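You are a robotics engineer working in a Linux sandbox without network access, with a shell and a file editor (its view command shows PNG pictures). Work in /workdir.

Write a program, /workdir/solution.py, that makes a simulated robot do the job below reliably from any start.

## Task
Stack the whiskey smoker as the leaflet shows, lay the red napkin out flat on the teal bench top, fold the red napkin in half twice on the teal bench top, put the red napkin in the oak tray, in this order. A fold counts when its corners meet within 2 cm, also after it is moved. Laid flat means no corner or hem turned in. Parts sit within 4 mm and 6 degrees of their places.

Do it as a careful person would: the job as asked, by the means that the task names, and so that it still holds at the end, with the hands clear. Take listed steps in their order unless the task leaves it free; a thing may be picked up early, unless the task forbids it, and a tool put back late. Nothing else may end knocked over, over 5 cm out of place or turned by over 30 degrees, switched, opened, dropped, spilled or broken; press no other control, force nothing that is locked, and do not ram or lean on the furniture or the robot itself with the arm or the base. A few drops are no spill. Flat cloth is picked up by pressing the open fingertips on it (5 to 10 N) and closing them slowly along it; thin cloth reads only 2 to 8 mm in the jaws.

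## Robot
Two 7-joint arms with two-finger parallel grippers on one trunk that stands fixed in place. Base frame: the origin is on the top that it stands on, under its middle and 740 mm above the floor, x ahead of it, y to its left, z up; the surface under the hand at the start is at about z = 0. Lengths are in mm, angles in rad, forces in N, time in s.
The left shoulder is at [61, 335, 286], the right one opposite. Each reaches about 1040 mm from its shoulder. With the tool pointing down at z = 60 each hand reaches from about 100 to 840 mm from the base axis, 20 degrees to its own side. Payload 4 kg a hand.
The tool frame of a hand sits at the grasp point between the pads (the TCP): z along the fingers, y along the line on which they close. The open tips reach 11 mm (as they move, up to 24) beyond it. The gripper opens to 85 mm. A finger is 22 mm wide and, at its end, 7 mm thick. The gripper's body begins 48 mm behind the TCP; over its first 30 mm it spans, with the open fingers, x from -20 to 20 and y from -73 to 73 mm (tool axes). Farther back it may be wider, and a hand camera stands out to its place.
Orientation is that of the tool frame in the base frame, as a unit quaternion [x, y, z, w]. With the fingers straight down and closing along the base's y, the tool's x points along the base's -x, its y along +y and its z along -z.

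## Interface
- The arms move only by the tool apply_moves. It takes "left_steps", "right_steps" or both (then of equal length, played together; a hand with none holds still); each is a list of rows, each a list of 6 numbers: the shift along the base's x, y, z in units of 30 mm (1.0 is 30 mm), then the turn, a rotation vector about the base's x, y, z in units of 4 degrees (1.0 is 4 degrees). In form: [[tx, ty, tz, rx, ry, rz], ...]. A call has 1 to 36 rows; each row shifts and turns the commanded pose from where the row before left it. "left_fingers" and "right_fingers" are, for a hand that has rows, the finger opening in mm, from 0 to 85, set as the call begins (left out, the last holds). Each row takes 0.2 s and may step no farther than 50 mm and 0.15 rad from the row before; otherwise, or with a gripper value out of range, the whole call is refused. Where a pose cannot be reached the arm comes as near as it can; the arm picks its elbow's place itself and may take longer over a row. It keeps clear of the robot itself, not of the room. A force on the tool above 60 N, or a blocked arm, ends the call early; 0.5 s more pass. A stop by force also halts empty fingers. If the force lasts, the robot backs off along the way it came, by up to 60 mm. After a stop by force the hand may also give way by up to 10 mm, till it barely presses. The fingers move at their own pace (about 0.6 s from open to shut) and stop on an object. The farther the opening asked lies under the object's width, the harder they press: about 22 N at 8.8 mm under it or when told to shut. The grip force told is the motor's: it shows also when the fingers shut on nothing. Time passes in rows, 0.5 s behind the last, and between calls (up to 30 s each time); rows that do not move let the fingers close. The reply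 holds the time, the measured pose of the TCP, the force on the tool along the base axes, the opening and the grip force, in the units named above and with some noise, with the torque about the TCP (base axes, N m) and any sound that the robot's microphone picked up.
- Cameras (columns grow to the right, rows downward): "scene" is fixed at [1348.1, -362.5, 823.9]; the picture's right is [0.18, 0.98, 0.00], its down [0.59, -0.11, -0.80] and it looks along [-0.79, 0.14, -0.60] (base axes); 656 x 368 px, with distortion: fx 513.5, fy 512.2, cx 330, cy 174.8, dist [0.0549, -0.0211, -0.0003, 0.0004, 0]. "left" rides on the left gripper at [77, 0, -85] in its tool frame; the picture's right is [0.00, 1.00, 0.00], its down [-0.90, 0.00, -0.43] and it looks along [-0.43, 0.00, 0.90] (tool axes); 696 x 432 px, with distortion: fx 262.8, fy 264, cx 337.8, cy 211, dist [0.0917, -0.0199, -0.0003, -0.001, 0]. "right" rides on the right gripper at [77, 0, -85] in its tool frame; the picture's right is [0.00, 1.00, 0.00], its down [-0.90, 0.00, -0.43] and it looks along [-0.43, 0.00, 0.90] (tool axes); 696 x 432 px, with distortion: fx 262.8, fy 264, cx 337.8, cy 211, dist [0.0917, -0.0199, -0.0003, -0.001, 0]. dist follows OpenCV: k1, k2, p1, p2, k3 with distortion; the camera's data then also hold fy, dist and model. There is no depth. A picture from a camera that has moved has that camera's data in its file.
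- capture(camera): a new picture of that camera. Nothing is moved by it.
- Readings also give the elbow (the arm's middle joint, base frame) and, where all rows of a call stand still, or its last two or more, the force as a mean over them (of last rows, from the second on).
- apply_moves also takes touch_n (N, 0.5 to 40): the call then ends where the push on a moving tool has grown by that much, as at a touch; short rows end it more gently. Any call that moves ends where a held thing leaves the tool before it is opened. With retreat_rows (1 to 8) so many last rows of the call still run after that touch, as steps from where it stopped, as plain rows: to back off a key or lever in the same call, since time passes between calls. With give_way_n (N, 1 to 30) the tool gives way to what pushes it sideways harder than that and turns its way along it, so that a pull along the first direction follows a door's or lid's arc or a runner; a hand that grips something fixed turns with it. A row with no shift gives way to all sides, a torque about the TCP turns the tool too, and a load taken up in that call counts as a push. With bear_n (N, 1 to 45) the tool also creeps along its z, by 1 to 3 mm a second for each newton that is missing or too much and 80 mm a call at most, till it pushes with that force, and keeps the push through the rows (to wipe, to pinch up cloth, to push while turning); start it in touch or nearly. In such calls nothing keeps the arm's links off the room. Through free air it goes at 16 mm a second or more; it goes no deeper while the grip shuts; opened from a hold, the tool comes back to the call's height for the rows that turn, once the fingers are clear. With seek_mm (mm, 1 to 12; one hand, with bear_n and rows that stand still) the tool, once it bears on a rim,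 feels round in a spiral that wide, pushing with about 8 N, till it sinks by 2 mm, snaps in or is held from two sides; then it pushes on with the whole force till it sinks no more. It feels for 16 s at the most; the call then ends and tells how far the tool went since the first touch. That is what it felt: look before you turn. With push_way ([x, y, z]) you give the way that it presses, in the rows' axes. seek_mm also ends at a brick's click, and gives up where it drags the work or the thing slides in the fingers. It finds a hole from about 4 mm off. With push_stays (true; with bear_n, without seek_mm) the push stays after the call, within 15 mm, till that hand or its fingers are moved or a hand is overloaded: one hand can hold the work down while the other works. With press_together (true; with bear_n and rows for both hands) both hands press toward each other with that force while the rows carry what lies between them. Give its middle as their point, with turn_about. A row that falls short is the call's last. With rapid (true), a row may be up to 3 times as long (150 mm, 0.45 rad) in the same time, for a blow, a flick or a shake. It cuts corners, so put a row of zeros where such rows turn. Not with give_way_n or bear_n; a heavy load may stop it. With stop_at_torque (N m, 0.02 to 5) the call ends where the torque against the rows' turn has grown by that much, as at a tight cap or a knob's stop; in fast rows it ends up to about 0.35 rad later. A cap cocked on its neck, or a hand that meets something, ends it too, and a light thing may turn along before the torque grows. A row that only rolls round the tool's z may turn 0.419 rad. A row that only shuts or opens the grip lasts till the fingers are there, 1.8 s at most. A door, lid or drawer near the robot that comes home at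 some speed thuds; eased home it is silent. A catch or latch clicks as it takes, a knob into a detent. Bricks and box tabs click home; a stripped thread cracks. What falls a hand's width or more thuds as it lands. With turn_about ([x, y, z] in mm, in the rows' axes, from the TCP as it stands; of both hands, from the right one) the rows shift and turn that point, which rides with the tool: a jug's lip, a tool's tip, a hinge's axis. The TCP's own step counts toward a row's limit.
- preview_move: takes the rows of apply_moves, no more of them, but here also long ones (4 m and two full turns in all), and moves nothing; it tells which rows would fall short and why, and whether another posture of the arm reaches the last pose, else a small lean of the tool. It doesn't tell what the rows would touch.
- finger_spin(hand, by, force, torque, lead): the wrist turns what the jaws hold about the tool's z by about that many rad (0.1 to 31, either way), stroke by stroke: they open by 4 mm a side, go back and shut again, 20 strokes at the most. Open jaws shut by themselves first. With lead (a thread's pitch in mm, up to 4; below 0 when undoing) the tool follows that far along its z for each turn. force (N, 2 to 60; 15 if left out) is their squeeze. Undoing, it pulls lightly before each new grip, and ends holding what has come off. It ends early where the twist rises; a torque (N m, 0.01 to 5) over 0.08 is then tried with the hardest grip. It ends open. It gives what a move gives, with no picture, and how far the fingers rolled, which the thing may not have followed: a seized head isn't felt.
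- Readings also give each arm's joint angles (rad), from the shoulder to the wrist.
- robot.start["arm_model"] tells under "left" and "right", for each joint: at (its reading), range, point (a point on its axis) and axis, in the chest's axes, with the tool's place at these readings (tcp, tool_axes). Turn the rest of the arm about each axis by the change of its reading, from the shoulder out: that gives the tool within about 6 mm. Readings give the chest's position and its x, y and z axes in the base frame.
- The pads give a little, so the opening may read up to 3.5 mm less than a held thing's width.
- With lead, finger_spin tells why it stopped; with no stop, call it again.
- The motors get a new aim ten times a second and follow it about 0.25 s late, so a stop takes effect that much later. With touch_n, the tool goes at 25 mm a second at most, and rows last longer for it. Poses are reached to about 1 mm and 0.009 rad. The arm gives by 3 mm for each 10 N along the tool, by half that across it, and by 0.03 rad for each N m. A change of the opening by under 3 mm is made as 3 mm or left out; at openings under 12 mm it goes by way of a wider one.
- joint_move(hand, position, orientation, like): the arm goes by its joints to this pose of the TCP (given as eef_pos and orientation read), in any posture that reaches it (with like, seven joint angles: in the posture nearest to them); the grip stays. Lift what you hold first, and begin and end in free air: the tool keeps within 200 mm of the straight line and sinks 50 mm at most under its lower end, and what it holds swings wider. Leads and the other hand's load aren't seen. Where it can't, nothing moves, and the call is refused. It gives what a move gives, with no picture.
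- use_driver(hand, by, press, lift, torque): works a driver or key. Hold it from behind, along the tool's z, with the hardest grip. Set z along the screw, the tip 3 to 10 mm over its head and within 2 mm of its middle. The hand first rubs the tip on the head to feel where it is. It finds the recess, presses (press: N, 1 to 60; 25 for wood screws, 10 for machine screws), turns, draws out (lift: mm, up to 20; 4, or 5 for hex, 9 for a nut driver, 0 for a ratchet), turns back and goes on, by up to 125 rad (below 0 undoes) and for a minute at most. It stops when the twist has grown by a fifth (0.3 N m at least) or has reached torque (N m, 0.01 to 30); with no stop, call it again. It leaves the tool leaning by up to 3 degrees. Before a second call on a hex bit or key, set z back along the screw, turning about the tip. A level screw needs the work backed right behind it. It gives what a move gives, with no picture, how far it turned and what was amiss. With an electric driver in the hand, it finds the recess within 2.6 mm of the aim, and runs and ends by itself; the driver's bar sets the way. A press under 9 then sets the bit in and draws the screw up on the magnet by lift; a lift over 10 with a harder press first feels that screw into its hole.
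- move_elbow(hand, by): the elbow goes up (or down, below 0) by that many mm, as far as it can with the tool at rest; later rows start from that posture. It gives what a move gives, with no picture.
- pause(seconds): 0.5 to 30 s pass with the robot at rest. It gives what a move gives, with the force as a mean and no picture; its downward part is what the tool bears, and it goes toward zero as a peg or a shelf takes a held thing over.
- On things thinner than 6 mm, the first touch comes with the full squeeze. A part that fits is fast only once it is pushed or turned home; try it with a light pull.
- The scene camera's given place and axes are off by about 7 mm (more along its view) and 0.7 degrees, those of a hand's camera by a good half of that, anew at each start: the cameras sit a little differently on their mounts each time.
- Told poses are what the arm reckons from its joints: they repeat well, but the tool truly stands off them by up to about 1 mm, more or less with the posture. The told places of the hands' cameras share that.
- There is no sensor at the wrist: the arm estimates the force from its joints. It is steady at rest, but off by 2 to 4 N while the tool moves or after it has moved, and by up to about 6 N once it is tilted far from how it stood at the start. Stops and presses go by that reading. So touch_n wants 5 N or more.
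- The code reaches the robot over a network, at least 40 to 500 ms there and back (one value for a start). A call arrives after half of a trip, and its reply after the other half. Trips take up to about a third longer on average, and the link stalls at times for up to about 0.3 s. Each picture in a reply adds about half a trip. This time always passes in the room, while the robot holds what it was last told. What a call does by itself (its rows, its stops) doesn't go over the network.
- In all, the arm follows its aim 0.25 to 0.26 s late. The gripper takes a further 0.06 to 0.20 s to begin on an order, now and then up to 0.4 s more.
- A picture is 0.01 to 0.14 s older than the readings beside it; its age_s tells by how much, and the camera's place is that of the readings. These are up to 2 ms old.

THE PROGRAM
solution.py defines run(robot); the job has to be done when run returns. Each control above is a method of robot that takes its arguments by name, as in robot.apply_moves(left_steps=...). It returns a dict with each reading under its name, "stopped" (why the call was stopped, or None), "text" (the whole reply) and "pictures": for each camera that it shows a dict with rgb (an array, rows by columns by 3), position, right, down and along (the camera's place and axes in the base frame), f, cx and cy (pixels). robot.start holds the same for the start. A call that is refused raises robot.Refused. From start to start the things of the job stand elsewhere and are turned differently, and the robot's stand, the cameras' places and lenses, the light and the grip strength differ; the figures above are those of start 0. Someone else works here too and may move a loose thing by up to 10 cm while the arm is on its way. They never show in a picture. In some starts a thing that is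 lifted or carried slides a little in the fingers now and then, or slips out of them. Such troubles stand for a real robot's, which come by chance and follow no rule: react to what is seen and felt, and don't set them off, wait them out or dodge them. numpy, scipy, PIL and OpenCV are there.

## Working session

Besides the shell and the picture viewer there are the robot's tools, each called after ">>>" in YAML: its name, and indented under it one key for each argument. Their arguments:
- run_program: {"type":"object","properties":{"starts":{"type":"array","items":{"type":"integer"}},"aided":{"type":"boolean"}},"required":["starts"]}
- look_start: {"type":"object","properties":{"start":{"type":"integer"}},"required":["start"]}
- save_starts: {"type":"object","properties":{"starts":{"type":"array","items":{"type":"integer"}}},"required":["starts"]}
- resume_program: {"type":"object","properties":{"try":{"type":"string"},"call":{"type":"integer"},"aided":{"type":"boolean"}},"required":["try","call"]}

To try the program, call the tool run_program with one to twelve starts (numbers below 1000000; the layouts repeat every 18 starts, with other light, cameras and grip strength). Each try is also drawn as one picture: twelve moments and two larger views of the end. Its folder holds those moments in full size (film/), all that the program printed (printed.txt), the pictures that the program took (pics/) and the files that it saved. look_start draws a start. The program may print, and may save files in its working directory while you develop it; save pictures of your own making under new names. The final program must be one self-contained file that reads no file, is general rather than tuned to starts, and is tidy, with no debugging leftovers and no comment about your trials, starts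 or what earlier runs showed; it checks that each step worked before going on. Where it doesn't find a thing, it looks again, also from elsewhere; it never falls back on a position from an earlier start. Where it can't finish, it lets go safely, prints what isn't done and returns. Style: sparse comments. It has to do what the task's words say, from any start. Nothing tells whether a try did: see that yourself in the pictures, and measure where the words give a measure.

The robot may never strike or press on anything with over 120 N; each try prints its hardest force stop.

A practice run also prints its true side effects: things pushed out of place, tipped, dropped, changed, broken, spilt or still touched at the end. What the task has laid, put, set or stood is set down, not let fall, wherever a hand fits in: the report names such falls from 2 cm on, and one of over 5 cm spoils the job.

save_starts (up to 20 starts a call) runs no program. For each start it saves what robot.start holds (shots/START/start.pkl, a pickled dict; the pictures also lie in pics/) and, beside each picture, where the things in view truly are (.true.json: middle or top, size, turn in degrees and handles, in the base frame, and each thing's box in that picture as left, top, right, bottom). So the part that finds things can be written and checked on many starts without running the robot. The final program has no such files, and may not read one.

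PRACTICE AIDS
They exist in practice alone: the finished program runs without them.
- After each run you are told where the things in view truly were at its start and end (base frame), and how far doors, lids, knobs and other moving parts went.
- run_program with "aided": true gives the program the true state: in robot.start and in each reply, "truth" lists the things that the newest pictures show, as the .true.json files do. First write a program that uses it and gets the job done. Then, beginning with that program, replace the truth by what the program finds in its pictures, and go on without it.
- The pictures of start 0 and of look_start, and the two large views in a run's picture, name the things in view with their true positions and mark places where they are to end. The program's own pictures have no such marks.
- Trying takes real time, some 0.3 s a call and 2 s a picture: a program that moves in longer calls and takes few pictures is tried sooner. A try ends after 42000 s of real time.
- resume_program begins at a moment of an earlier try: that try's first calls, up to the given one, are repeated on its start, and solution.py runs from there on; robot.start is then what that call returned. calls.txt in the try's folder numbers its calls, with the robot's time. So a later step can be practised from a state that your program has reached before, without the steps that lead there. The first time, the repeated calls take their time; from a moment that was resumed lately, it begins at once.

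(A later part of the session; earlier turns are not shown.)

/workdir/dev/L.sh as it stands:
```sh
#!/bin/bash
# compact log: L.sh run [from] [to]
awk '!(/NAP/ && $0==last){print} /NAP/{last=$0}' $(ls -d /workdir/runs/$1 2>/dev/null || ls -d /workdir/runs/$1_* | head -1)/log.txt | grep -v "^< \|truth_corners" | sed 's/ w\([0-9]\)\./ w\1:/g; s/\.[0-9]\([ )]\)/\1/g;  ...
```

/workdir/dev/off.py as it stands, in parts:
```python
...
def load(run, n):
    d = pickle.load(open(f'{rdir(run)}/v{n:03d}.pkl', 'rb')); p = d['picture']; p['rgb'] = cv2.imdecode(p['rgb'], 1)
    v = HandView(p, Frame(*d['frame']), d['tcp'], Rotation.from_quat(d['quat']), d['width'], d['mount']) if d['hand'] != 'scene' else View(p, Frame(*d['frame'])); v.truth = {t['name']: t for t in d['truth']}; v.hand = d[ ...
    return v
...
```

```bash
cd /workdir; cat src/g_fold.py; sed -n 1,150p src/d_stack.py
```

```text
# The end that lies toward is lifted till the napkin hangs, its lower half is laid out along the stations of lay
# (distance along toward, z), and the held end is brought back onto that half, which should end at end.
Fold = namedtuple('Fold', 'layers toward across middle turn lean lay end size')
FOLDS = (Fold(1, np.array([0., 1]), np.array([1., 0]), 0, 45, 0,
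              ((120, 370), (232, 370), (232, 190), (172, 120), (-100, 120)), 145, (SIDE, HALF)),
         Fold(2, np.array([1., 0]), np.array([0., 1]), -15, 0, -6,
              ((60, 375), (245, 375), (245, 346), (185, 338), (100, 290), (0, 175), (-100, 160)), 120, (HALF, HALF)))
DIAGONALS = {'left': 135, 'right': 45}


class Folder(Napkin):
    def lift_layers(self, hand, corner, heading, layers):
        """Pinches a corner and makes sure that no layer stays behind on the bench."""
        arms = self.arms
        for extra in (0, 2, -1.5):
            bite = BITES[layers]._replace(roll=BITES[layers].roll + extra)
            corner = self.pinch(hand, corner, heading, bite)
            if corner is None:
                return False
            held = arms.pose(hand)._replace(roll=0)
            if not arms.move(**{hand: Pose(*(held[:2] + 32 * corner.inward), 85, held.heading)}, speed=25, within=8):
                return False
            strip = (corner.place + np.arange(10, 42, 2)[:, None, None] * corner.inward
                     + np.arange(-8, 9, 2)[:, None] * way(held.heading))
            cloth = Cloth(arms.look(hand), self.bench, corner.place, 120)
            complete = cloth.grid.read(cloth.mask, strip).mean() < 0.15
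            if not arms.move(**{hand: held._replace(z=45 if complete else 34)}, speed=25):
                return False
            if complete:
                return True
            self.release_tips({hand: -corner.inward}, layers)
            arms.move(**{hand: self.grip_at(corner, heading, bite)._replace(z=95)}, fingers={hand: bite.opening})
        return False

    def take_end(self, fold, corners):
        arms, bite = self.arms, BITES[fold.layers]
        ends = {hand: max(corners, key=lambda c: c.place @ (fold.toward - MIRROR[hand] * fold.across)) for hand in HANDS}
        ends = {hand: c._replace(place=c.place + c.inward * c.flaw, flaw=1) for hand, c in ends.items()}
        headings = {hand: DIAGONALS[hand] + wrap(2 * (heading_of(c.inward) + 90 - DIAGONALS[hand])) / 2
                    for hand, c in ends.items()}
        if not all(self.usable(c) and arms.can_head(hand, c.place, headings[hand], 20) for hand, c in ends.items()):
            return False
        above = {hand: self.grip_at(c, headings[hand], bite)._replace(z=95) for hand, c in ends.items()}
        arms.travel(190, {hand: bite.opening for hand in HANDS},
                    left=above['left'], right=above['right']._replace(pitch=2 * fold.lean))
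        if fold.layers == 1:
            return all(self.pinch(hand, c, headings[hand]) is not None for hand, c in ends.items())
        return (self.lift_layers('left', ends['left'], headings['left'], fold.layers)
                and arms.move(left=arms.pose('left')._replace(pitch=2 * fold.lean), right=above['right'])
                and self.pinch('right', ends['right'], headings['right'], bite) is not None)

    def lower_corner(self, hand, place, outward):
        cloth = Cloth(self.arms.look(hand), self.bench, place, 100)
        near = [c for c in cloth.corners if c.inward @ outward < -0.85 and norm(c.place - place) < 80]
        return max(near, key=lambda c: c.place @ outward, default=None)

    def fold(self, fold, corners):
        """Returns whether the held corners were set down on the lower ones."""
        arms, toward, across = self.arms, fold.toward, fold.across
        if not self.take_end(fold, corners):
            return False
        depth = BITES[fold.layers].depth
        left, right = (np.array(arms.pose(hand)[:2]) for hand in HANDS)
        half, start = norm(left - right) / 2 + 1, (left + right) / 2

        def carry(stations, speed):
            """Stations are (middle between the hands, direction from right to left, z, share of the turn)."""
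            return arms.move(speed=speed, **{hand: [
                Pose(*(middle - MIRROR[hand] * half * line), z,
                     DIAGONALS[hand] + MIRROR[hand] * fold.turn * share + heading_of(line) - heading_of(across), fold.lean)
                for middle, line, z, share in stations] for hand in HANDS})

        line = unit(left - right)
        if not carry([(start - 15 * toward, line, 70, 0), (start - 100 * toward, across, 260, 1)]
                     + [(s * toward + fold.middle * across, across, z, 1) for s, z in fold.lay], 35):
            return False
        inset = depth / np.sqrt(2)
        outwards = {hand: unit(toward - MIRROR[hand] * across) for hand in HANDS}
        targets = {hand: fold.end * toward + (fold.middle - MIRROR[hand] * (half + inset)) * across for hand in HANDS}

        def station(height, slack):
            """Where the hands let the cloth hang in a chain line that neither drags nor piles up."""
            line = unit(targets['left'] - targets['right'])
            lag = np.sqrt(height ** 2 + 50 * height) - 25 * np.arccosh(1 + height / 25)
            middle = (targets['left'] + targets['right']) / 2 - unit(toward - line * (toward @ line)) * (inset - 3 + lag + slack)
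            return middle, line, height + TIPS, np.clip((height - 40) / 90, 0, 1)

        for look, (height, slack) in enumerate(((135, 45), (95, 12))):
            if not carry([station(height, slack)], 25):
                return False
            found = {hand: self.lower_corner(hand, targets[hand], outwards[hand]) for hand in HANDS}
            for hand, other in permutations(HANDS):
                if found[hand]:
                    targets[hand] = found[hand].place
                elif found[other] and look == 0:
                    turn = heading_of(found[other].inward) - heading_of(-outwards[other])
                    targets[hand] = found[other].place + way(heading_of(-MIRROR[hand] * across) + turn) * (fold.size[0] - 6)
            if look and all(found.values()):
                break
        if not carry([station(height, 0) for height in (65, 35, 18, 9 + fold.layers)], 25):
            return False
        self.release_tips(outwards, 2 * fold.layers - 1)
        return all(found.values())

    def stow(self, corners):
        """Carries the folded napkin by its four tips and trails it into the tray along a diagonal."""
        arms, bite = self.arms, BITES[4]
        self.look_at_tray()
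        corner = max(corners, key=lambda c: c.place.sum())
        corner = corner._replace(place=corner.place + corner.inward * corner.flaw, flaw=1)
        heading = heading_of(corner.inward) - 90
        arms.travel(190, {'left': bite.opening}, left=self.grip_at(corner, heading, bite)._replace(z=95), right=self.PARKED['right'])
        if not self.lift_layers('left', corner, heading, 4):
            return False
        held, centre = arms.pose('left'), self.bench.tray.mean(0)
        outward = unit(max(self.bench.tray, key=lambda p: p @ way(315)) - centre)
        path = [Pose(*(held[:2] + along * corner.inward), z, held.heading) for along, z in ((30, 90), (110, 220), (110, 270))]
        path += [Pose(*(centre + along * outward), z, heading_of(outward) + 90)
                 for along, z in ((-110, 270), (-105, 225), (0, 130), (60, 65), (80, 44))]
        if not arms.move(left=path, speed=25):
            return False
        self.release_tips({'left': outward}, TRAY_FLOOR + 3)
        return True

    def look_at_tray(self):
        arms, bench = self.arms, self.bench
        centre = bench.tray.mean(0)
        for shift, z in ((0, 330), (50, 400), (-30, 440)):
            arms.travel(200, {'left': 85}, left=Pose(centre[0] - 70, centre[1] + shift, z, 90, -5), right=self.PARKED['right'])
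            view = arms.look('left')
            tray = find_tray(view, Grid(centre - 280, (centre[0] + 280, bench.front - 6), 2.0))
            if tray is not None:
                bench.tray = tray
                return view
        raise Failed('the tray was not found')

    def in_tray(self):
        view = self.look_at_tray()
        cloth = Cloth(view, self.bench, self.bench.tray.mean(0), 200, TRAY_FLOOR + 4)
        return bool(cloth.rectangle(HALF, HALF, 25)) and all(
            cv2.pointPolygonTest(np.float32(self.bench.tray), p.tolist(), False) > 0 for p in cloth.points[::10])

    def run(self, corners):
        """From the flat napkin on. A step is tried again for as long as it leaves the napkin as it was."""
        size = (SIDE, SIDE)
        for fold in FOLDS + (None,):
            for _ in range(3):
                done = self.fold(fold, corners) if fold else self.stow(corners) and self.in_tray()
                if done and not fold:
                    return True
                self.lay_down()
                cloth = self.overview()
                corners = cloth.rectangle(*(fold.size if done else size), 15)
                if corners is None or max(c.flaw for c in corners) > 14:
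                    return False
                if done:
                    size = fold.size
                    break
            else:
                return False


def let_go(arms):
    """Lowers a hand that still holds something till it touches, opens it and lifts it clear."""
    for hand in HANDS:
        if arms.width(hand) > 0.6 and arms.state[hand + '_gripper_force'] > 5:
            arms.glide({hand: [arms.pose(hand)._replace(z=TIPS + 5)]}, 10, touch_n=8)
            arms.rest([hand], 2, min(arms.width(hand) + 25, 85))
        arms.glide({hand: [arms.raised(hand, 220)]}, 30)


def run(robot):
    np.random.seed(0)
    arms = Arms(robot)
    bench = Bench(arms)
    undone = ['stacking the smoker', 'laying out, folding and stowing the napkin']
    try:
        bench.survey()
        Stacker(arms, bench).run()
        undone.pop(0)
        spreader, folder = Spreader(arms, bench), Folder(arms, bench)
        for _ in range(8):
            try:
                if folder.run(spreader.lay_flat()):
                    print('done')
                    return
            except Blocked:
                spreader.recover()
        raise Failed('the folds did not come out right')
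    except (Failed, robot.Refused) as error:
        let_go(arms)
        print(f"not done: {'; '.join(undone)} ({error})")


def is_red(green, yellow):
    return (green < -0.3) & (yellow < 0.06 - 0.15 * green - 0.05)


def find_front_edge(views, frame):
    """The bench's long edge beyond the work, as a frame whose v = 0 lies on it."""
    grid = Grid((-1000, -200), (700, 1100), 3.0)
    teal, other = np.zeros((2,) + grid.shape, bool)
    for view in views:
        rgb, seen = view.colours(grid.uv, 0)
        mask = is_teal(*tints(rgb, seen))
        teal |= seen & mask
        other |= seen & ~mask
    top = largest(grid.grow(grid.grow(teal, -9), 9))
    points = outline(top)
    corners = grid.place(cv2.approxPolyDP(cv2.convexHull(points), 4, True)[:, 0])
    points = grid.place(points[grid.grow(other & ~teal, 6)[points[:, 1], points[:, 0]]])
    middle, best = grid.uv[top].mean(0), np.zeros((0, 2))
    for a, b in zip(corners, np.roll(corners, 1, 0)):
        normal = unit(np.array([b[1] - a[1], a[0] - b[0]]))
        on_edge = points[np.abs((points - a) @ normal) < 12]
        if ((a - middle) @ normal) * (middle @ normal) > 0 and len(on_edge) > len(best):
            best = on_edge
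    if len(best) < 100:
        return None
    line = cv2.fitLine(np.float32(best), cv2.DIST_HUBER, 0, 0.01, 0.01).ravel()
    normal = np.array([line[1], -line[0]]) * np.sign((line[2:] - middle) @ [line[1], -line[0]])
    return Frame(frame.to_base(at_height(line[2:] + 1.5 * normal, 0))[:2], frame.yaw + heading_of(normal))


def find_tray(view, grid):
    """Corners of the tray's rim."""
    rgb, seen = view.colours(grid.uv, TRAY_RIM)
    green, yellow = tints(rgb, seen)
    wood = seen & ~is_teal(green, yellow) & ~is_red(green, yellow) & (yellow > 0.0)
    labels, count = ndimage.label(ndimage.binary_fill_holes(grid.grow(grid.grow(wood, -4), 4)))
    for i in 1 + np.nonzero(np.bincount(labels.ravel())[1:] * grid.step ** 2 > 0.6 * TRAY_SIDE ** 2)[0]:
        box = cv2.minAreaRect(np.float32(grid.uv[grid.grow(grid.grow(labels == i, -30), 30)]))
        if np.all(np.abs(np.array(box[1]) - TRAY_SIDE) < 20):
            return np.float64(cv2.boxPoints((box[0], (TRAY_SIDE, TRAY_SIDE), box[2])))
    return None


def hand_shape(opening):
    """Points on the outside of the gripper and its camera, in tool axes."""
    tip, half = tip_reach(opening), opening / 2
    points = [(x * a, y * b, z) for a in (-1, 0, 1) for b in (-1, 1) for x, y, z in (
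        (11, half + 8, tip), (12, half + 15, tip - 36), (20, max(half + 31, 55), -30), (20, max(half + 31, 62), -70))]
    points += [(*d * 47, z) for d in way(np.arange(0, 360, 30)) for z in (-78, -140, -220)]
    points += [(x, y, z) for x in (60, 82, 105) for y in (-30, 0, 30) for z in (-66, -110)]
    return np.array(points, float)


class Bench:
    """What stands where."""

    def __init__(self, arms):
        self.arms = arms
        self.places, self.stacked = {}, [COASTER]
        self.front = self.tray = self.back = None

    def hand_points(self, pose, opening):
        frame = self.arms.frame
        return pose[:3] + frame.rotation(pose).apply(hand_shape(opening)) @ frame.axes.T

    def room(self, pose, opening, skip=()):
        """The least gap between a hand at this pose and the parts and the leaflet."""
        points = self.hand_points(pose, opening)
        gap = np.min(points[:, 1] - np.interp(points[:, 0], *self.back) + 0.36 * points[:, 2])
        for part in PARTS:
            if part not in skip:
                stacked = part in self.stacked
                beside = norm(points[:, :2] - self.places[COASTER if stacked else part]) - part.radius
                gap = min(gap, np.maximum(beside, points[:, 2] - part.height - part.seat * stacked).min())
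        return gap

    def is_tray(self, uv, margin=0):
        return np.all((uv > self.tray.min(0) - margin) & (uv < self.tray.max(0) + margin), -1)

    def is_top(self, uv, margin=0):
        """Whether these places are on the bench top, clear of the tray and the front edge."""
        return ~self.is_tray(uv, margin) & (uv[..., 1] < self.front - margin)

    def find_back(self, view):
        """For each u, how far forward the leaflet and other tall things stand."""
        grid = Grid((-600, -500), (170, -60), 2.0)
        rgb, seen = view.colours(grid.uv, 0)
        green, yellow = tints(rgb, seen)
        taken = seen & ~is_teal(green, yellow) & ~grid.grow(largest(seen & is_red(green, yellow)), 14)
        for part, place in self.places.items():
            for z in (0, part.height / 2, part.height):
                taken &= norm(grid.uv - view.hit(view.project(at_height(place, z)), 0)) > part.radius + 10
        taken = grid.grow(largest(grid.grow(taken, -8)), 12) & taken
        reach = np.where(taken, grid.uv[..., 1], -500).max(0)
        self.back = grid.uv[0, :, 0], ndimage.maximum_filter1d(reach, 11)

    def survey(self):
        arms = self.arms
        arms.glide({hand: [arms.raised(hand, 380)] for hand in HANDS}, fingers=dict(left=85, right=85))
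        arms.take_posture('left', Pose(80, 300, 400, 45))
        arms.take_posture('right', Pose(-290, 590, 400, 45))
        grid = Grid((-750, 150), (250, 950), 2.0)
        views, best = [], {}
        for pose in (Pose(-290, 590, 400, 45), Pose(-300, 520, 380, 45, 12), Pose(-400, 600, 380, 45, 5),
                     Pose(-200, 620, 360, 45), Pose(-300, 450, 380, 45, 12)):
            arms.move(right=pose)
            views.append(arms.look('right'))
            for part in PARTS:
                place, score = spot_part(views[-1], part, grid)
                share = fit_part(views[-1], part, place, reach=10, scales=(0.96, 1, 1.04))[1]
                if score > 0.55 and share > 0.3 and score > best.get(part, 0):
                    self.places[part], best[part] = place, score
            if len(self.places) == len(PARTS) and len(views) > 1:
                break
        else:
            raise Failed('not found: ' + ', '.join(part.name for part in PARTS if part not in self.places))
        self.calibrate(views[0])
        views[1].remount(arms.mount['right'])
        self.settle_frame(views[0])
        views[1].frame = arms.frame
        self.find_back(views[1])

    def calibrate(self, overview):
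        arms = self.arms
        views = [overview]
        for attempt in range(3):
            at = self.places[COASTER]
            for heading, z in ((70, 230), (70, 130), (170, 130), (260, 130)):
                arms.move(right=Pose(*at, z + 15 * attempt, arms.outward('right', at) + heading))
                views.append(arms.look('right'))
            mount, places, error = fit_mount(views, self.places)
            if error < 0.45:
                break
            arms.travel(300, right=Pose(*at, 380, arms.outward('right', at) + 180))
            views = [arms.look('right')]
            for part in PARTS:
                self.places[part] = spot_part(views[0], part, Grid(self.places[part] - 200, self.places[part] + 200, 2.0))[0]
        else:
            raise Failed('the right camera could not be calibrated')
        arms.mount['right'], self.places = mount, places
        overview.remount(mount)
        at = places[COASTER]
        toward = unit(arms.shoulder('left') - at)
        aside = at - 200 * toward + 170 * unit(arms.shoulder('right') - at)
        arms.travel(340, right=Pose(*aside, 340, arms.outward('right', aside) + 180))
        short = max(norm(arms.shoulder('left') - at) - 770, 0)
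        for attempt in range(3):
            views = []
```

```bash
cd /workdir; cat dev/off.py dev/show.py dev/raw.py dev/S.py; ls runs | tail -30; ls runs/040_*start11* 2>/dev/null | head -5
```

```text
import sys, pickle, glob, time
sys.path.insert(0, '/workdir/dev')
for f in sorted(glob.glob('/workdir/src/[a-z]_*.py')): exec(open(f).read())
from m import montage
OLD = Frame((318, -177), 45)
def old_view(path, frame=OLD, mount=np.zeros(6)):
    d = pickle.load(open(path, 'rb')); h = list(d['pictures'])[0]
    return HandView(d['pictures'][h], frame, d[h + '_eef_pos'], Rotation.from_quat(d[h + '_orientation']), d[h + '_width'], mount) if h != 'scene' else View(d['pictures'][h], frame)
def rdir(run): return (glob.glob(f'/workdir/runs/{run}') or glob.glob(f'/workdir/runs/{run}_*'))[0]
def load(run, n):
    d = pickle.load(open(f'{rdir(run)}/v{n:03d}.pkl', 'rb')); p = d['picture']; p['rgb'] = cv2.imdecode(p['rgb'], 1)
    v = HandView(p, Frame(*d['frame']), d['tcp'], Rotation.from_quat(d['quat']), d['width'], d['mount']) if d['hand'] != 'scene' else View(p, Frame(*d['frame'])); v.truth = {t['name']: t for t in d['truth']}; v.hand = d['hand']
    return v
def bgr(rgb): return np.uint8(np.clip(rgb[..., ::-1] - 6, 0, 255)).copy()
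class _A: frame = Frame()
def fake_bench():
    b = Bench(_A); b.tray = np.array([[198, -148], [443, 97]]); b.front = 192; return b
NEW = Frame(OLD.to_base([15, 157, 0])[:2], 45)
def draw(cl, marks=True):
    im = bgr(cl.rgb); g = cl.grid; P = lambda p: tuple(np.int32((np.asarray(p) - g.low) / g.step).tolist())
    if cl.area >= 600 and marks:
        for p, h in zip(cl.points[::3], cl.hemmed[::3]): cv2.circle(im, P(p), 2 * int(h), (255, 255, 255), -1 if h else 1)
        for c in cl.corners:
            cv2.line(im, P(c.place), P(c.place + 20 * c.inward), (0, 255, 0) if c.flaw < 2.5 else (0, 255, 255), 2)
            cv2.putText(im, '%.1f' % c.flaw, P(c.place - 14 * c.inward), 0, 0.7, (0, 0, 0), 2)
    t = getattr(cl.view, 'truth', {}).get('red napkin')
    if t:
        for p in cl.view.frame.from_base(t['own_corners']): cv2.circle(im, P(p[:2]), 5, (255, 0, 0), 2)
    return im
"""show.py cols size kind run... : orthos of the cloth looks of runs. kind: o(verview) p(inch) t(ail) a(ll)"""
from off import *
import re
cols, size, kind = int(sys.argv[1]), int(sys.argv[2]), sys.argv[3]
ims, names, b = [], [], fake_bench()
for spec in sys.argv[4:]:
    run, _, rng = spec.partition(':'); lo, hi = map(int, rng.split('-')) if rng else (0, 999)
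    for line in open(rdir(run) + '/log.txt'):
        m = re.match(r'\s*look (\w+) v(\d+) (\w+)', line)
        if m and lo <= int(m[2]) <= hi and m[3] not in ('survey', 'calibrate', 'settle_frame', 'pick', 'measure_top', 'search') and (kind == 'a' or m[3][0] in kind):
            v = load(run, int(m[2])); tcp = v.frame.from_base(v.tcp)
            cl = Cloth(v, b, tcp[:2], 100) if tcp[2] < 150 else Cloth(v, b)
            ims.append(draw(cl)); names.append(run.replace('_start', 's') + ' ' + m[2])
montage(ims, cols, size, size, names); print(len(ims))
"""raw.py cols size run n... : crops around the fingertips (or the whole scene picture)"""
from off import *
cols, size, run = int(sys.argv[1]), int(sys.argv[2]), sys.argv[3]; ims = []; names = []
ns = sys.argv[4:] or [str(i + 1) for i in range(len(glob.glob(rdir(run) + '/v*.pkl')))]
for n in ns:
    v = load(run, int(n.rstrip('w')))
    if v.hand == 'scene': im = bgr(v.rgb)[20:330, 250:560]
    else:
        t = v.frame.from_base(v.tcp)
        if t[2] > 400: im = draw(Cloth(v, fake_bench(), (0, 0), 230))
        elif n[-1] == 'w' or t[2] > 130: im = bgr(v.rgb * 1.1)[:, 130:562]
        else: im = bgr(v.rgb * 1.1)[90:350, 210:470]
    ims.append(im); names.append(n + v.hand[0])
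montage(ims, cols, size, size, names); print(len(ims))
"""S.py run : compact story of the napkin phase"""
import sys, re, glob, numpy as np
for d in sorted(sum((glob.glob(f'/workdir/runs/{a}*') for a in sys.argv[1:]), [])):
    out = []; t = 0; lines = open(d + '/log.txt').read().split('\n'); nap = None; mode = ''
    for i, l in enumerate(lines):
        m = re.match(r' #(\d+) t(\d+)', l)
        if m:
            t = int(m[2])
            if 'blocked' in l or 'limit' in l or 'left the' in l: out.append('!%s#%s' % ('blk' if 'blocked' in l else 'F' if 'limit' in l else 'slip', m[1]))
        if l.startswith('STACKED'): out.append('S%d#%s' % (t, l.split()[-1]))
        m = re.match(r'\s+look \w+ v0*(\d+) (overview|look_at_tray)', l)
        if m and i + 2 < len(lines) and 'NAP' in lines[i + 2]:
            k = np.array(eval(re.search(r'\[\[.*\]\]', lines[i + 2])[0])); o = float(re.search(r'open (\S+)', lines[i + 2])[1])
            D = np.linalg.norm(k[:, None] - k, axis=-1)
            s = 'v%s:%d' % (m[1], o * 100)
            if mode == 'f1': s += '(%d,%d)' % tuple(np.sort(np.sort(D, 1)[:, 1])[[0, -1]])
            if mode in ('f2', 'st'): s += '(%d)' % D.max()
            out.append(s)
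        m = re.match(r'> (trail|smooth|fold|stow|recover|lay_flat)', l)
        if m:
            w = m[1]
            if w == 'fold':
                w = 'F2' if mode == 'f1' and done else 'F1' if mode != 'f2' else 'F2'; mode = 'f1' if w == 'F1' else 'f2'
            if w == 'stow': mode = 'st'
            if w == 'lay_flat': mode = ''; w = '| L%d' % t
            out.append(w)
        m = re.match(r'< (fold|stow|take|lift_layers) (\w+)', l)
        if m:
            if m[1] == 'fold': done = m[2] == 'True'
            if m[2] != 'True': out.append('x' + m[1][:4])
    print(d.split('/')[-1].replace('_start', 's'), ' '.join(out), 'end', t)
036_start102
036_start103
036_start104
036_start105
036_start106
036_start107
037_start100
037_start103
037_start104
037_start107
037_start108
037_start109
037_start110
037_start112
037_start116
037_start117
038_start110
039_start110
040_start0
040_start1
040_start10
040_start11
040_start2
040_start3
040_start4
040_start5
040_start6
040_start7
040_start8
040_start9
calls.txt
film
film.png
log.txt
pics
```

```bash
cd /workdir; python3 dev/S.py 040; for s in 11; do echo == $s; dev/L.sh 040_start$s | sed -n '/FLAT call/,$p' | grep -v "cloth v\|NAP" | cut -c1-170; done
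```

```text
040s0 !slip#41 S168#108 | L168 v32:31 v35:96 v38:69 v41:98 smooth smooth v42:98 end 340
040s1 S174#88 | L174 v25:31 v28:96 !blk#126 end 253
040s10 S155#92 | L155 v27:31 v30:97 smooth v31:97 v34:99 smooth v35:99 | L278 v40:99 v48:38 v49:38 v56:38 v57:38 end 342
040s11 S145#88 | L145 v25:31 v28:96 v32:96 v35:98 smooth v36:98 v44:51 F1 v56:28(11,37) end 469
040s2 S163#88 | L163 v25:31 v28:96 smooth v29:96 v33:92 v36:97 smooth v37:98 v40:99 smooth v41:99 end 424
040s3 S138#89 | L138 v25:31 v28:87 !blk#127 end 207
040s4 S139#89 | L139 v25:31 v28:98 smooth v29:98 v33:98 v34:98 v37:99 smooth v38:99 v41:99 smooth v42:99 | L339 v47:98 smooth v48:98 | L382 v53:91 end 425
040s5 !slip#55 !slip#66 S153#110 | L153 v31:31 v34:96 xtake v36:96 !slip#153 v39:31 xtake v43:32 !blk#207 end 300
040s6 S200#105 | L200 v27:31 v30:87 !slip#144 v33:67 v34:67 v37:87 v40:88 end 409
040s7 S140#89 | L140 v25:31 v28:98 smooth v29:98 | L215 v34:93 v37:97 smooth v38:97 | L294 v43:96 v46:98 smooth v47:99 !slip#218 v50:98 smooth end 409
040s8 S152#90 | L152 v25:31 v28:92 v31:99 smooth v32:99 v40:44 v53:28 v54:28 end 409
040s9 S154#90 | L154 v25:31 v28:95 v32:98 smooth smooth v33:99 !slip#176 v41:46 v48:46 end 344
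== 11
FLAT call 172
 #173 t304 l(135 -22 139 h92) w44 g0 Fz-1 r(-171 -14 138 h271) w44 g0 Fz0  
side [141.2 -189.9] [153.2 141.2] -> [144.6 -194.0] [153.0 147.7]
side [-187.3 -182.6] [-180.5 152.5] -> [-188.1 -184.4] [-182.2 150.9]
 r39RES flat [[-179 151 7] [146 141 1] [138 -184 9] [-181 -175 8]] top 9 v 39
 #177 t307 l(137 -21 26 h91) w44 g0 Fz-0  
 #178 t308 l(136 -21 23 h91) w44 g1 Fz7 B 
 #179 t310 r(-173 -15 26 h271) w44 g0 Fz0  
 #180 t311 r(-173 -14 23 h271) w44 g1 Fz6 B 
 #181 t313 l(136 -21 25 h92) w4:4 g0 Fz4 r(-173 -14 26 h271) w4:0 g1 Fz5  
 #182 t314 l(136 -21 25 h91) w2:0 g24 Fz4 r(-173 -14 26 h271) w2:0 g24 Fz4  
 l40RES pinched [[136.2 -21.5] [-173.5 -14.9]] [[-183 129 7] [146 123 1] [142 -167 6] [-184 -156 8]] top 17 v 40
 #184 t316 l(138 -17 203 h90) w2:0 g24 Fz0 r(-173 -18 203 h270) w2:0 g24 Fz2  
 r41RES hung [[-183 -11 30] [140 -24 34] [142 -28 32] [-176 -31 33]] top 195 v 41
 #187 t323 l(140 4 33 h90) w2:0 g24 Fz-0 r(-171 3 34 h270) w2:0 g24 Fz0  
 r43RES laid [[-181 150 9] [143 152 1] [149 149 1] [-180 145 6]] top 26 v 43
 #189 t324 l(139 4 26 h90) w2:0 g24 Fz2 r(-171 4 26 h270) w2:0 g24 Fz6  
 #190 t325 l(140 -11 25 h90) w32 g1 Fz3 r(-171 -9 25 h270) w32 g1 Fz5  
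 #191 t326 l(140 -11 62 h90) w32 g0 Fz-1 r(-171 -11 60 h270) w32 g0 Fz1  
 #192 t329 l(140 -4 33 h90) w0:0 g19 Fz-1 r(-171 -5 35 h270) w0:0 g19 Fz0  
 #193 t330 l(140 -4 110 h90) w0:0 g19 Fz-2 r(-170 -6 109 h270) w0:0 g19 Fz-1  
> overview
 #194 t334 l(264 69 299 h90) w84 g0 Fz-2 r(-0 -61 430 h180 p10) w85 g0 Fz1  
 #195 t335 l(264 69 299 h90) w84 g0 Fz-1  
   J [[0.9 -0.1 0.3 2.0 0.0 1.3 0.2]] was [0.9 -0.1 0.3 2.0 0.0 1.3 0.2]
 #196 t336 r(-0 -60 430 h180 p10) w85 g0 Fz0  
   J [[0.2 0.1 -0.4 1.4 0.0 1.5 0.1]] was [0.2 0.1 -0.4 1.4 0.0 1.5 0.1]
FOLD1 call 197
box [332 168 15] [([150.0 -13.0] 2) ([153.0 155.0] 7) ([-186.0 153.0] 4) ([-182.0 -12.0] 2)]
> fold
 #198 t342 l(140 142 95 h136 r5) w48 g0 Fz-0 r(141 -4 93 h46 p-12 r-5) w48 g0 Fz2  
> lift_layers left 136.14 2
> pinch left 136.14 [48 36 5]
 #200 t344 l(144 143 28 h137 r5) w48 g0 Fz-1  
 #201 t345 l(144 142 23 h137 r5) w48 g1 Fz5 B 
 #202 t347 l(126 127 25 h137 r5) w3:2 g0 Fz4  
 #203 t348 l(126 126 25 h137 r5) w1:6 g24 Fz1  
 #204 t350 l(102 104 84 h137) w1:6 g23 Fz-0  
 #206 t352 l(126 126 33 h138) w1:6 g24 Fz-0  
 #207 t353 l(126 126 26 h138) w1:6 g24 Fz1  
 #208 t354 l(137 136 25 h137) w32 g0 Fz2  
 #209 t355 l(138 137 62 h138) w31 g0 Fz-2  
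 #210 t358 l(133 132 35 h138) w0:0 g20 Fz-0  
 #211 t359 l(133 132 110 h138) w0:0 g19 Fz-0  
 #212 t360 l(144 143 94 h136 r4) w48 g0 Fz-1  
> pinch left 136.14 [48 36 7]
 #214 t362 l(137 135 29 h136 r7) w48 g0 Fz-1  
 #215 t364 l(136 136 24 h136 r7) w48 g0 Fz5 B 
 #216 t365 l(118 119 25 h137 r7) w4:0 g0 Fz3  
 #217 t366 l(118 119 25 h137 r7) w1:6 g24 Fz3  
 #218 t369 l(95 97 83 h137) w1:6 g24 Fz-1  
 #220 t371 l(119 118 35 h137) w1:6 g24 Fz-1  
 #221 t372 l(118 119 25 h137) w1:6 g24 Fz2  
 #222 t373 l(130 130 25 h137) w32 g1 Fz2  
 #223 t374 l(130 129 63 h137) w31 g0 Fz-0  
 #224 t378 l(124 124 36 h137) w0:0 g19 Fz-1  
 #225 t379 l(125 125 109 h137) w0:0 g20 Fz-2  
 #226 t380 l(136 136 95 h136 r7) w47 g0 Fz-0  
> pinch left 136.14 [48.0 36.0 3.5]
 #228 t382 l(133 126 26 h137 r3) w47 g0 Fz-1  
 #229 t384 l(132 126 22 h137 r3) w48 g1 Fz5 B 
 #230 t385 l(114 110 25 h137 r3) w4:4 g0 Fz7  
 #231 t387 l(114 109 25 h137 r4) w2:0 g23 Fz4  
 #232 t388 l(91 87 83 h137) w2:0 g24 Fz-1  
 #234 t390 l(114 110 43 h137) w2:0 g24 Fz-0  
 #235 t391 l(115 110 45 h137 p-12) w2:0 g24 Fz-0 r(142 -4 94 h46 r-5) w48 g0 Fz0  
> pinch right 46 [48 36 5]
 #237 t393 r(134 -17 27 h48 r-5) w48 g0 Fz1  
 #238 t394 r(134 -16 24 h48 r-5) w48 g1 Fz3 B 
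 #239 t396 r(118 1 25 h48 r-5) w4:4 g0 Fz5  
 #240 t397 r(118 1 25 h48 r-5) w1:6 g24 Fz2  
 #241 t404 l(-100 41 159 h135 p-6) w2:0 g24 Fz-0 r(-100 -71 158 h45 p-6) w1:6 g24 Fz-1  
 #242 t406 l(-42 39 160 h135 p-6) w2:0 g24 Fz-1 r(-41 -70 160 h45 p-6) w1:6 g24 Fz0  
 #245 t409 l(22 87 119 h136 p-6) w2:0 g24 Fz-1 r(19 -23 119 h46 p-6) w1:6 g24 Fz1  
 #248 t412 l(55 115 35 h123 p-6) w2:0 g24 Fz-1 r(78 7 36 h34 p-6) w1:6 g24 Fz3  
 #249 t414 l(55 116 27 h123 p-6) w2:0 g24 Fz2 r(78 7 27 h33 p-6) w1:2 g24 Fz7  
 #250 t415 l(66 127 26 h123 p-6) w32 g1 Fz2 r(88 -2 26 h34 p-6) w32 g1 Fz6  
 #251 t416 l(67 127 64 h124 p-6) w32 g0 Fz-0 r(90 -4 63 h34 p-6) w32 g0 Fz-1  
 #252 t419 l(61 121 36 h123 p-6) w0:0 g18 Fz0 r(83 2 36 h34 p-6) w0:0 g18 Fz0  
 #253 t420 l(62 122 110 h123 p-6) w0:0 g18 Fz-2 r(84 1 110 h34 p-6) w0:0 g17 Fz-1  
second True
> overview
 #254 t425 l(265 70 299 h90) w84 g0 Fz-1 r(0 -59 430 h180 p10) w85 g0 Fz0  
 #255 t426 l(265 70 299 h90) w84 g0 Fz-1  
   J [[0.9 -0.1 0.3 2.0 0.0 1.3 0.2]] was [0.9 -0.1 0.3 2.0 0.0 1.3 0.2]
 #256 t427 r(0 -58 429 h180 p10) w85 g0 Fz0  
   J [[0.3 0.1 -0.3 1.4 -0.0 1.5 0.2]] was [0.3 0.1 -0.3 1.4 -0.0 1.5 0.2]
FOLD2 call 257
box [168 168 15] None
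 #258 t432 l(46 -58 90 h180) w84 g0 Fz-1 r(-230 -60 330 h135) w85 g0 Fz-1  
 #259 t434 l(45 -58 11 h180) w84 g0 Fz-1  
 #260 t439 l(45 8 151 h180) w84 g0 Fz-2  
 l57RES pushed 59 [[80 209 -2] [76 189 2] [78 180 7] [113 164 10]] top 29 v 57
 l58RES before [[80 209 -2] [76 189 2] [78 180 7] [113 164 10]] top 29 v 58
 #263 t444 l(87 180 149 h90) w44 g0 Fz-1  
 l59edge 190.86
 #265 t446 l(67 251 119 h90 r40) w44 g0 Fz0  
 #266 t448 l(66 232 9 h90 r40) w44 g0 Fz1  
 l60RES low [[80 209 -2] [76 189 2] [78 180 7] [113 164 10]] top 29 v 60
 #268 t450 l(67 191 33 h90 r40) w44 g0 Fz1  
 l61RES scooped [[80 205 15] [76 189 4] [79 180 8] [113 164 10]] top 29 v 61
 #270 t452 l(66 208 23 h90 r40) w3:2 g24 Fz6  
 #271 t453 l(66 208 23 h90 r40) w3:2 g24 Fz7  
 l62RES faces [[78 204 18] [76 195 8] [79 185 3] [113 170 9]] top 29 v 62
 #273 t458 l(248 41 121 h180) w2:0 g24 Fz-1  
 #275 t462 l(395 -106 42 h179 p9 r-10) w2:0 g23 Fz1  
 l64RES laid3 [[397 -118 33] [399 -112 21] [403 -112 8] [383 -136 16]] top 33 v 64
 #277 t464 l(394 -106 42 h179 p9 r-10) w16 g0 Fz-0  
 #278 t465 l(406 -106 120 h179 p9 r-10) w16 g0 Fz-2  
 #279 t469 l(228 -29 250 h90 p-5) w84 g0 Fz-1  
 l65RES stowed [[435 -116 14] [413 -110 13] [408 -111 12] [383 -136 16]] top 30 v 65
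carry True
```

```bash
cd /workdir; for s in 8 9 ; do echo == $s; dev/L.sh 040_start$s | sed -n '/FOLD1 call/,$p' | grep -v "cloth v\|NAP" | cut -c1-170 | head -40; done; ls runs/040_start11/*.png
```

```text
== 8
FOLD1 call 169
box [332 168 15] None
 #170 t310 l(183 180 200 h90) w43 g0 Fz1 r(-16 72 141 h180) w34 g0 Fz1  
side [-178.9 58.4] [150.0 57.7] -> [-177.3 57.9] [150.9 57.8]
 #172 t313 l(-17 179 200 h90) w43 g0 Fz0 r(-14 -47 198 h180) w34 g0 Fz-0  
 l42edge 190.8
 l43RES strip [[-178 197 -29] [147 191 -29] [152 201 -31] [-170 198 -29]] top 5 v 43
 #175 t316 l(-22 254 136 h90 r48) w43 g0 Fz3  
 #176 t318 l(-22 237 5 h90 r48) w43 g0 Fz5  
 l44RES low [[-178 197 -29] [147 191 -29] [152 201 -31] [-170 198 -29]] top 5 v 44
 #178 t321 l(-21 197 32 h90 r48) w43 g0 Fz2  
 l45RES scooped [[-177 197 -30] [147 191 -29] [151 201 -32] [-167 197 -29]] top 19 v 45
 #180 t322 l(-23 209 22 h90 r48) w1:9 g26 Fz9  
 #181 t324 l(-23 209 22 h90 r48) w1:9 g26 Fz9  
 l46RES faces [[-177 197 -30] [144 191 -29] [146 199 -32] [-161 197 -31]] top 14 v 46
 #183 t326 r(-15 71 70 h180) w34 g0 Fz1  
 #184 t328 r(-15 71 27 h180) w34 g0 Fz1  
 #185 t329 r(-15 71 24 h180) w34 g0 Fz4 B 
 #186 t332 r(-15 71 25 h180) w4:3 g0 Fz4  
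 #187 t333 r(-15 71 25 h180) w2:4 g26 Fz2  
 r47RES pinched2 [[-22.3 192.8] [-15.5 71.5]] [[-177 207 -17] [139 199 -22] [143 211 -20] [-163 207 -19]] top 17 v 47
 #189 t336 l(-21 190 214 h87 r48) w1:9 g26 Fz2 r(-14 46 225 h177 p10) w2:4 g26 Fz-1  
 #190 t337 l(-24 190 218 h87 r48) w1:9 g26 Fz3 r(-15 46 226 h176 p10) w2:4 g26 Fz0  
 r48RES hung2 [[-72 128 12] [21 122 17] [1 199 64] [-47 197 82]] top 218 v 48
 #193 t342 l(79 214 218 h180 r48) w1:9 g26 Fz0 r(-64 209 223 h270 p10 r2) w2:4 g25 Fz-0  
 #194 t343 l(79 209 218 h180 r48) w1:9 g26 Fz2 r(-65 209 227 h270 p10 r2) w2:4 g26 Fz0  
 #195 t347 l(76 31 32 h179 r36) w1:9 g25 Fz4 r(-64 31 36 h270 p10) w2:4 g27 Fz0  
 #196 t348 l(78 29 30 h179 r36) w1:9 g25 Fz5 r(-64 29 36 h270 p10) w2:4 g26 Fz-0  
 r50RES laid2 [[-52 225 4] [34 203 14] [126 122 1] [96 167 1]] top 29 v 50
 l51 #200 t352 l(76 30 31 h179 r37) w16 g0 Fz2 r(-63 30 35 h270 p10) w16 g0 Fz1  
 #201 t354 l(127 29 102 h179 r28) w16 g0 Fz0 r(-69 29 112 h270 p10) w16 g0 Fz-0  
 #202 t356 l(120 29 105 h180 r30) w16 g0 Fz-1 r(-63 30 110 h270 p10) w16 g0 Fz-1  
second True
> overview
 #203 t361 l(264 69 299 h90) w85 g0 Fz-1 r(0 -60 430 h180 p10) w85 g0 Fz0  
 #204 t363 l(264 70 299 h90) w85 g0 Fz0  
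   J [[-1.0 0.3 -1.9 1.9 -2.8 -1.3 3.0]] was [-0.7 0.7 -2.0 1.9 -2.5 -1.5 2.5]
 #205 t364 r(0 -60 430 h180 p10) w85 g0 Fz1  
   J [[-0.3 0.2 -1.1 1.4 0.1 1.5 0.0]] was [-0.3 0.2 -1.1 1.4 0.1 1.5 0.0]
 #207 t366 l(265 69 299 h90) w85 g0 Fz-0 r(39 32 444 h180 p10) w85 g0 Fz-0  
== 9
FOLD1 call 181
box [332 168 15] None
 #182 t324 l(199 179 199 h90) w44 g0 Fz0 r(-10 72 140 h180) w33 g0 Fz-2  
side [-172.6 58.1] [156.6 58.0] -> [-171.8 58.1] [156.4 58.4]
 #184 t327 l(-1 179 199 h90) w44 g0 Fz2 r(-10 -48 199 h180) w33 g0 Fz-2  
 l43edge 190.95
 l44RES strip [[-167 190 -33] [162 198 -13] [167 205 -7] [-160 196 -29]] top 20 v 44
 #187 t330 l(-12 253 137 h90 r48) w44 g0 Fz1  
 #188 t332 l(-13 237 5 h90 r48) w44 g0 Fz1  
 l45RES low [[-167 190 -33] [162 198 -13] [167 205 -7] [-160 196 -29]] top 20 v 45
 #190 t335 l(-12 197 32 h90 r48) w44 g0 Fz2  
 l46RES scooped [[-167 190 -33] [161 197 -13] [166 205 -8] [-158 196 -29]] top 20 v 46
 #192 t337 l(-12 211 19 h90 r48) w0:0 g29 Fz2  
 #193 t338 l(-12 211 19 h90 r48) w0:0 g29 Fz2  
 l47RES faces [[-167 190 -33] [161 197 -13] [166 204 -8] [-159 195 -29]] top 20 v 47
second False
> overview
 #195 t342 l(265 70 300 h90) w85 g0 Fz0 r(0 -60 431 h180 p10) w85 g0 Fz-4  
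 #196 t343 l(264 70 300 h90) w85 g0 Fz0  
   J [[0.4 -0.1 -0.2 2.0 -0.0 1.3 0.2]] was [0.4 -0.1 -0.2 2.0 -0.0 1.3 0.2]
 #197 t344 r(0 -60 430 h180 p10) w85 g0 Fz-4  
   J [[-0.0 0.1 -0.7 1.4 0.1 1.5 0.1]] was [-0.0 0.1 -0.7 1.4 0.1 1.5 0.1]
FOLD2 call 198
box [168 168 15] None
runs/040_start11/film.png
runs/040_start11/scene042.png
runs/040_start11/scene063.png
runs/040_start11/scene066.png
```

```bash
cd /workdir; python3 - <<'P'
import pickle, numpy as np, glob
np.set_printoptions(precision=2, suppress=True, linewidth=150)
d = pickle.load(open(sorted(glob.glob('shots/*/start.pkl'))[0], 'rb'))
m = d['arm_model']['left']
for k, v in m.items(): print(k, np.array(v))
for r in sorted(glob.glob('runs/040_*/setup.pkl')):
    s = pickle.load(open(r, 'rb'))
    import sys; sys.path.insert(0, 'dev')
    o, y = s['frame']; c, sn = np.cos(np.radians(y)), np.sin(np.radians(y)); A = np.array([[-sn, c], [c, sn]])
    print(r[9:16], 'L', A @ (np.array([61, 335]) - o), 'R', A @ (np.array([61, -335]) - o), 'front %.0f' % s['front'], 'tray', s['tray'].min(0), s['tray'].max(0), 'stack', list(s['places'].values())[0], 'yaw %.1f' % y)
P
sed -n 1,30p src/b_parts.py; dev/L.sh 040_start5 | tail -22
```

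```text
at [ 0.21  0.7  -0.67  1.06  0.41  1.5   2.36]
range [[-3.05  3.05]
 [-2.2   2.2 ]
 [-3.05  3.05]
 [ 0.03  2.53]
 [-3.05  3.05]
 [-2.04  2.04]
 [-3.05  3.05]]
point [[  60.   330.  -128.3]
 [  61.1  335.3    0. ]
 [ 194.8  313.1  161.1]
 [ 323.1  280.5  324.7]
 [ 466.2  129.3  313. ]
 [ 540.9   54.5  305.8]
 [ 540.7   54.3  138.3]]
axis [[ 0.    0.   -1.  ]
 [ 0.21  0.98  0.  ]
 [ 0.63 -0.13  0.77]
 [ 0.63  0.67 -0.4 ]
 [ 0.71 -0.7  -0.07]
 [ 0.71  0.71 -0.  ]
 [-0.   -0.   -1.  ]]
slides [False False False False False False False]
tcp [540.7  54.2  -3.7]
tool_axes [[-1. -0.  0.]
 [-0.  1. -0.]
 [-0. -0. -1.]]
start0/ L [528.06  25.53] R [  56.76 -450.68] front 190 tray [ 196.  -150.5] [441.   94.5] stack [-327.7    96.83] yaw 45.3
start1/ L [529.53  25.69] R [  59.3  -451.58] front 190 tray [ 196.  -148.5] [441.   96.5] stack [-327.87   41.76] yaw 45.4
start10 L [528.14  21.74] R [  54.73 -452.37] front 190 tray [ 196.  -150.5] [441.   94.5] stack [-324.85   48.58] yaw 45.0
start11 L [526.8   23.34] R [  55.38 -452.75] front 190 tray [ 196.  -152.5] [441.   92.5] stack [-326.95   32.19] yaw 45.3
start2/ L [529.13  18.94] R [  53.65 -453.1 ] front 190 tray [ 196.  -155.5] [441.   89.5] stack [-322.89  -70.39] yaw 44.8
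start3/ L [527.92  21.83] R [  54.62 -452.39] front 190 tray [ 196.  -149.5] [441.   95.5] stack [-328.81   22.76] yaw 45.1
start4/ L [526.14  23.26] R [  52.74 -450.86] front 190 tray [ 196.  -151.5] [441.   93.5] stack [-326.56   96.48] yaw 45.0
start5/ L [527.68  17.09] R [  50.38 -453.11] front 190 tray [ 196.  -155.5] [441.   89.5] stack [-322.48  -65.92] yaw 44.6
start6/ L [527.25  23.04] R [  53.49 -450.72] front 190 tray [ 196.  -151.5] [441.   93.5] stack [-325.83   72.32] yaw 45.0
start7/ L [526.97  23.04] R [  53.21 -450.72] front 190 tray [ 196.  -149.5] [441.   95.5] stack [-327.66   23.91] yaw 45.0
start8/ L [526.67  20.52] R [  52.4  -452.72] front 190 tray [ 196.  -150.5] [441.   94.5] stack [-328.69   56.89] yaw 44.9
start9/ L [529.93  23.91] R [  58.53 -452.21] front 190 tray [ 196.  -149.5] [441.   95.5] stack [-327.82   40.35] yaw 45.3


# An edge is a circle on top of a wall; seat is the height of the part's foot in the stack.
Edge = namedtuple('Edge', 'kind radius top bottom')
Part = namedtuple('Part', 'name radius height seat grip_width grip_tips edges')
COASTER = Part('slate coaster', 58, 18, 0, 0, 0, (Edge('rim', 58, 16, 0), Edge('hole', 28.2, 18, 18)))
GLASS = Part('tasting glass', 30, 66, 11, 58, 30, (Edge('ring', 28, 66, 66),))
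CHIMNEY = Part('smoker chimney', 31, 36, 69, 42, 18,
               (Edge('hole', 12.5, 36, 36), Edge('rim', 21, 36, 36), Edge('rim', 31, 14, 8)))
BASKET = Part('chip basket', 15, 24, 91, 30, 15.5, (Edge('rim', 15, 24, 24),))
LID = Part('smoker lid', 22, 32, 105, 18, 20, (Edge('rim', 9, 32, 32), Edge('rim', 22, 15, 0)))
COASTER_RIM = COASTER._replace(edges=COASTER.edges[:1])
PARTS = (COASTER, GLASS, CHIMNEY, BASKET, LID)


def spot_part(view, part, grid):
    """The likeliest place of a part that stands on the bench, and how well it fits (0 to 1)."""
    rgb, seen = view.colours(grid.uv, {GLASS: 22, BASKET: 24}.get(part, 16))
    green, yellow = tints(rgb, seen)
    teal = is_teal(green, yellow) & seen
    r = part.radius
    if part is GLASS:
        pale = np.clip(-green / 0.05, 0, 1) * (seen & (green > -0.17) & (np.abs(yellow) < 0.06))
        clear = grid.ring_mean(teal & (green > -0.025), 42, 54)
        score = np.square(grid.ring_mean(pale, 0, 19) * np.clip(4 * (clear - 0.48), 0, 1))
    else:
        if part is COASTER:
            own = (green > -0.24) & (yellow < 0.025)
        else:
            own = (green > -0.42) & (yellow > (-0.04 if part is BASKET else 0.035))
  File "solution.py" line 1655 in run
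    _run(Counting(robot))
    ~~~~^^^^^^^^^^^^^^^^^
  File "solution.py" line 1573 in run
    k = s.lay_flat(); log('FLAT call' _count[0])
  File "solution.py" line 1640 in g
    r = f(s *a **k)
  File "solution.py" line 1175 in lay_flat
    self.spread(abs(norm(choice[0]['left'].place - choice[0]['right'].place) - SIDE) < 10)
    ~~~~~~~~~~~^^^^^^^^^^^^^^^^^^^^^^^^^^^^^^^^^^^^^^^^^^^^^^^^^^^^^^^^^^^^^^^^^^^^^^^^^^^
  File "solution.py" line 1640 in g
    r = f(s *a **k)
  File "solution.py" line 1126 in spread
    if not self.hang():
           ~~~~~~~~~^^
  File "solution.py" line 1121 in hang
    return arms.move(**paths)
           ~~~~~~~~~^^^^^^^^^
  File "solution.py" line 442 in move
    raise Blocked('an arm was stopped on its way: ' + stopped)
<run_path>.Blocked: an arm was stopped on its way: stopped in row 1 (left hand): the arm was blocked (hand on the other arm); the commanded pose is now the measured one
```

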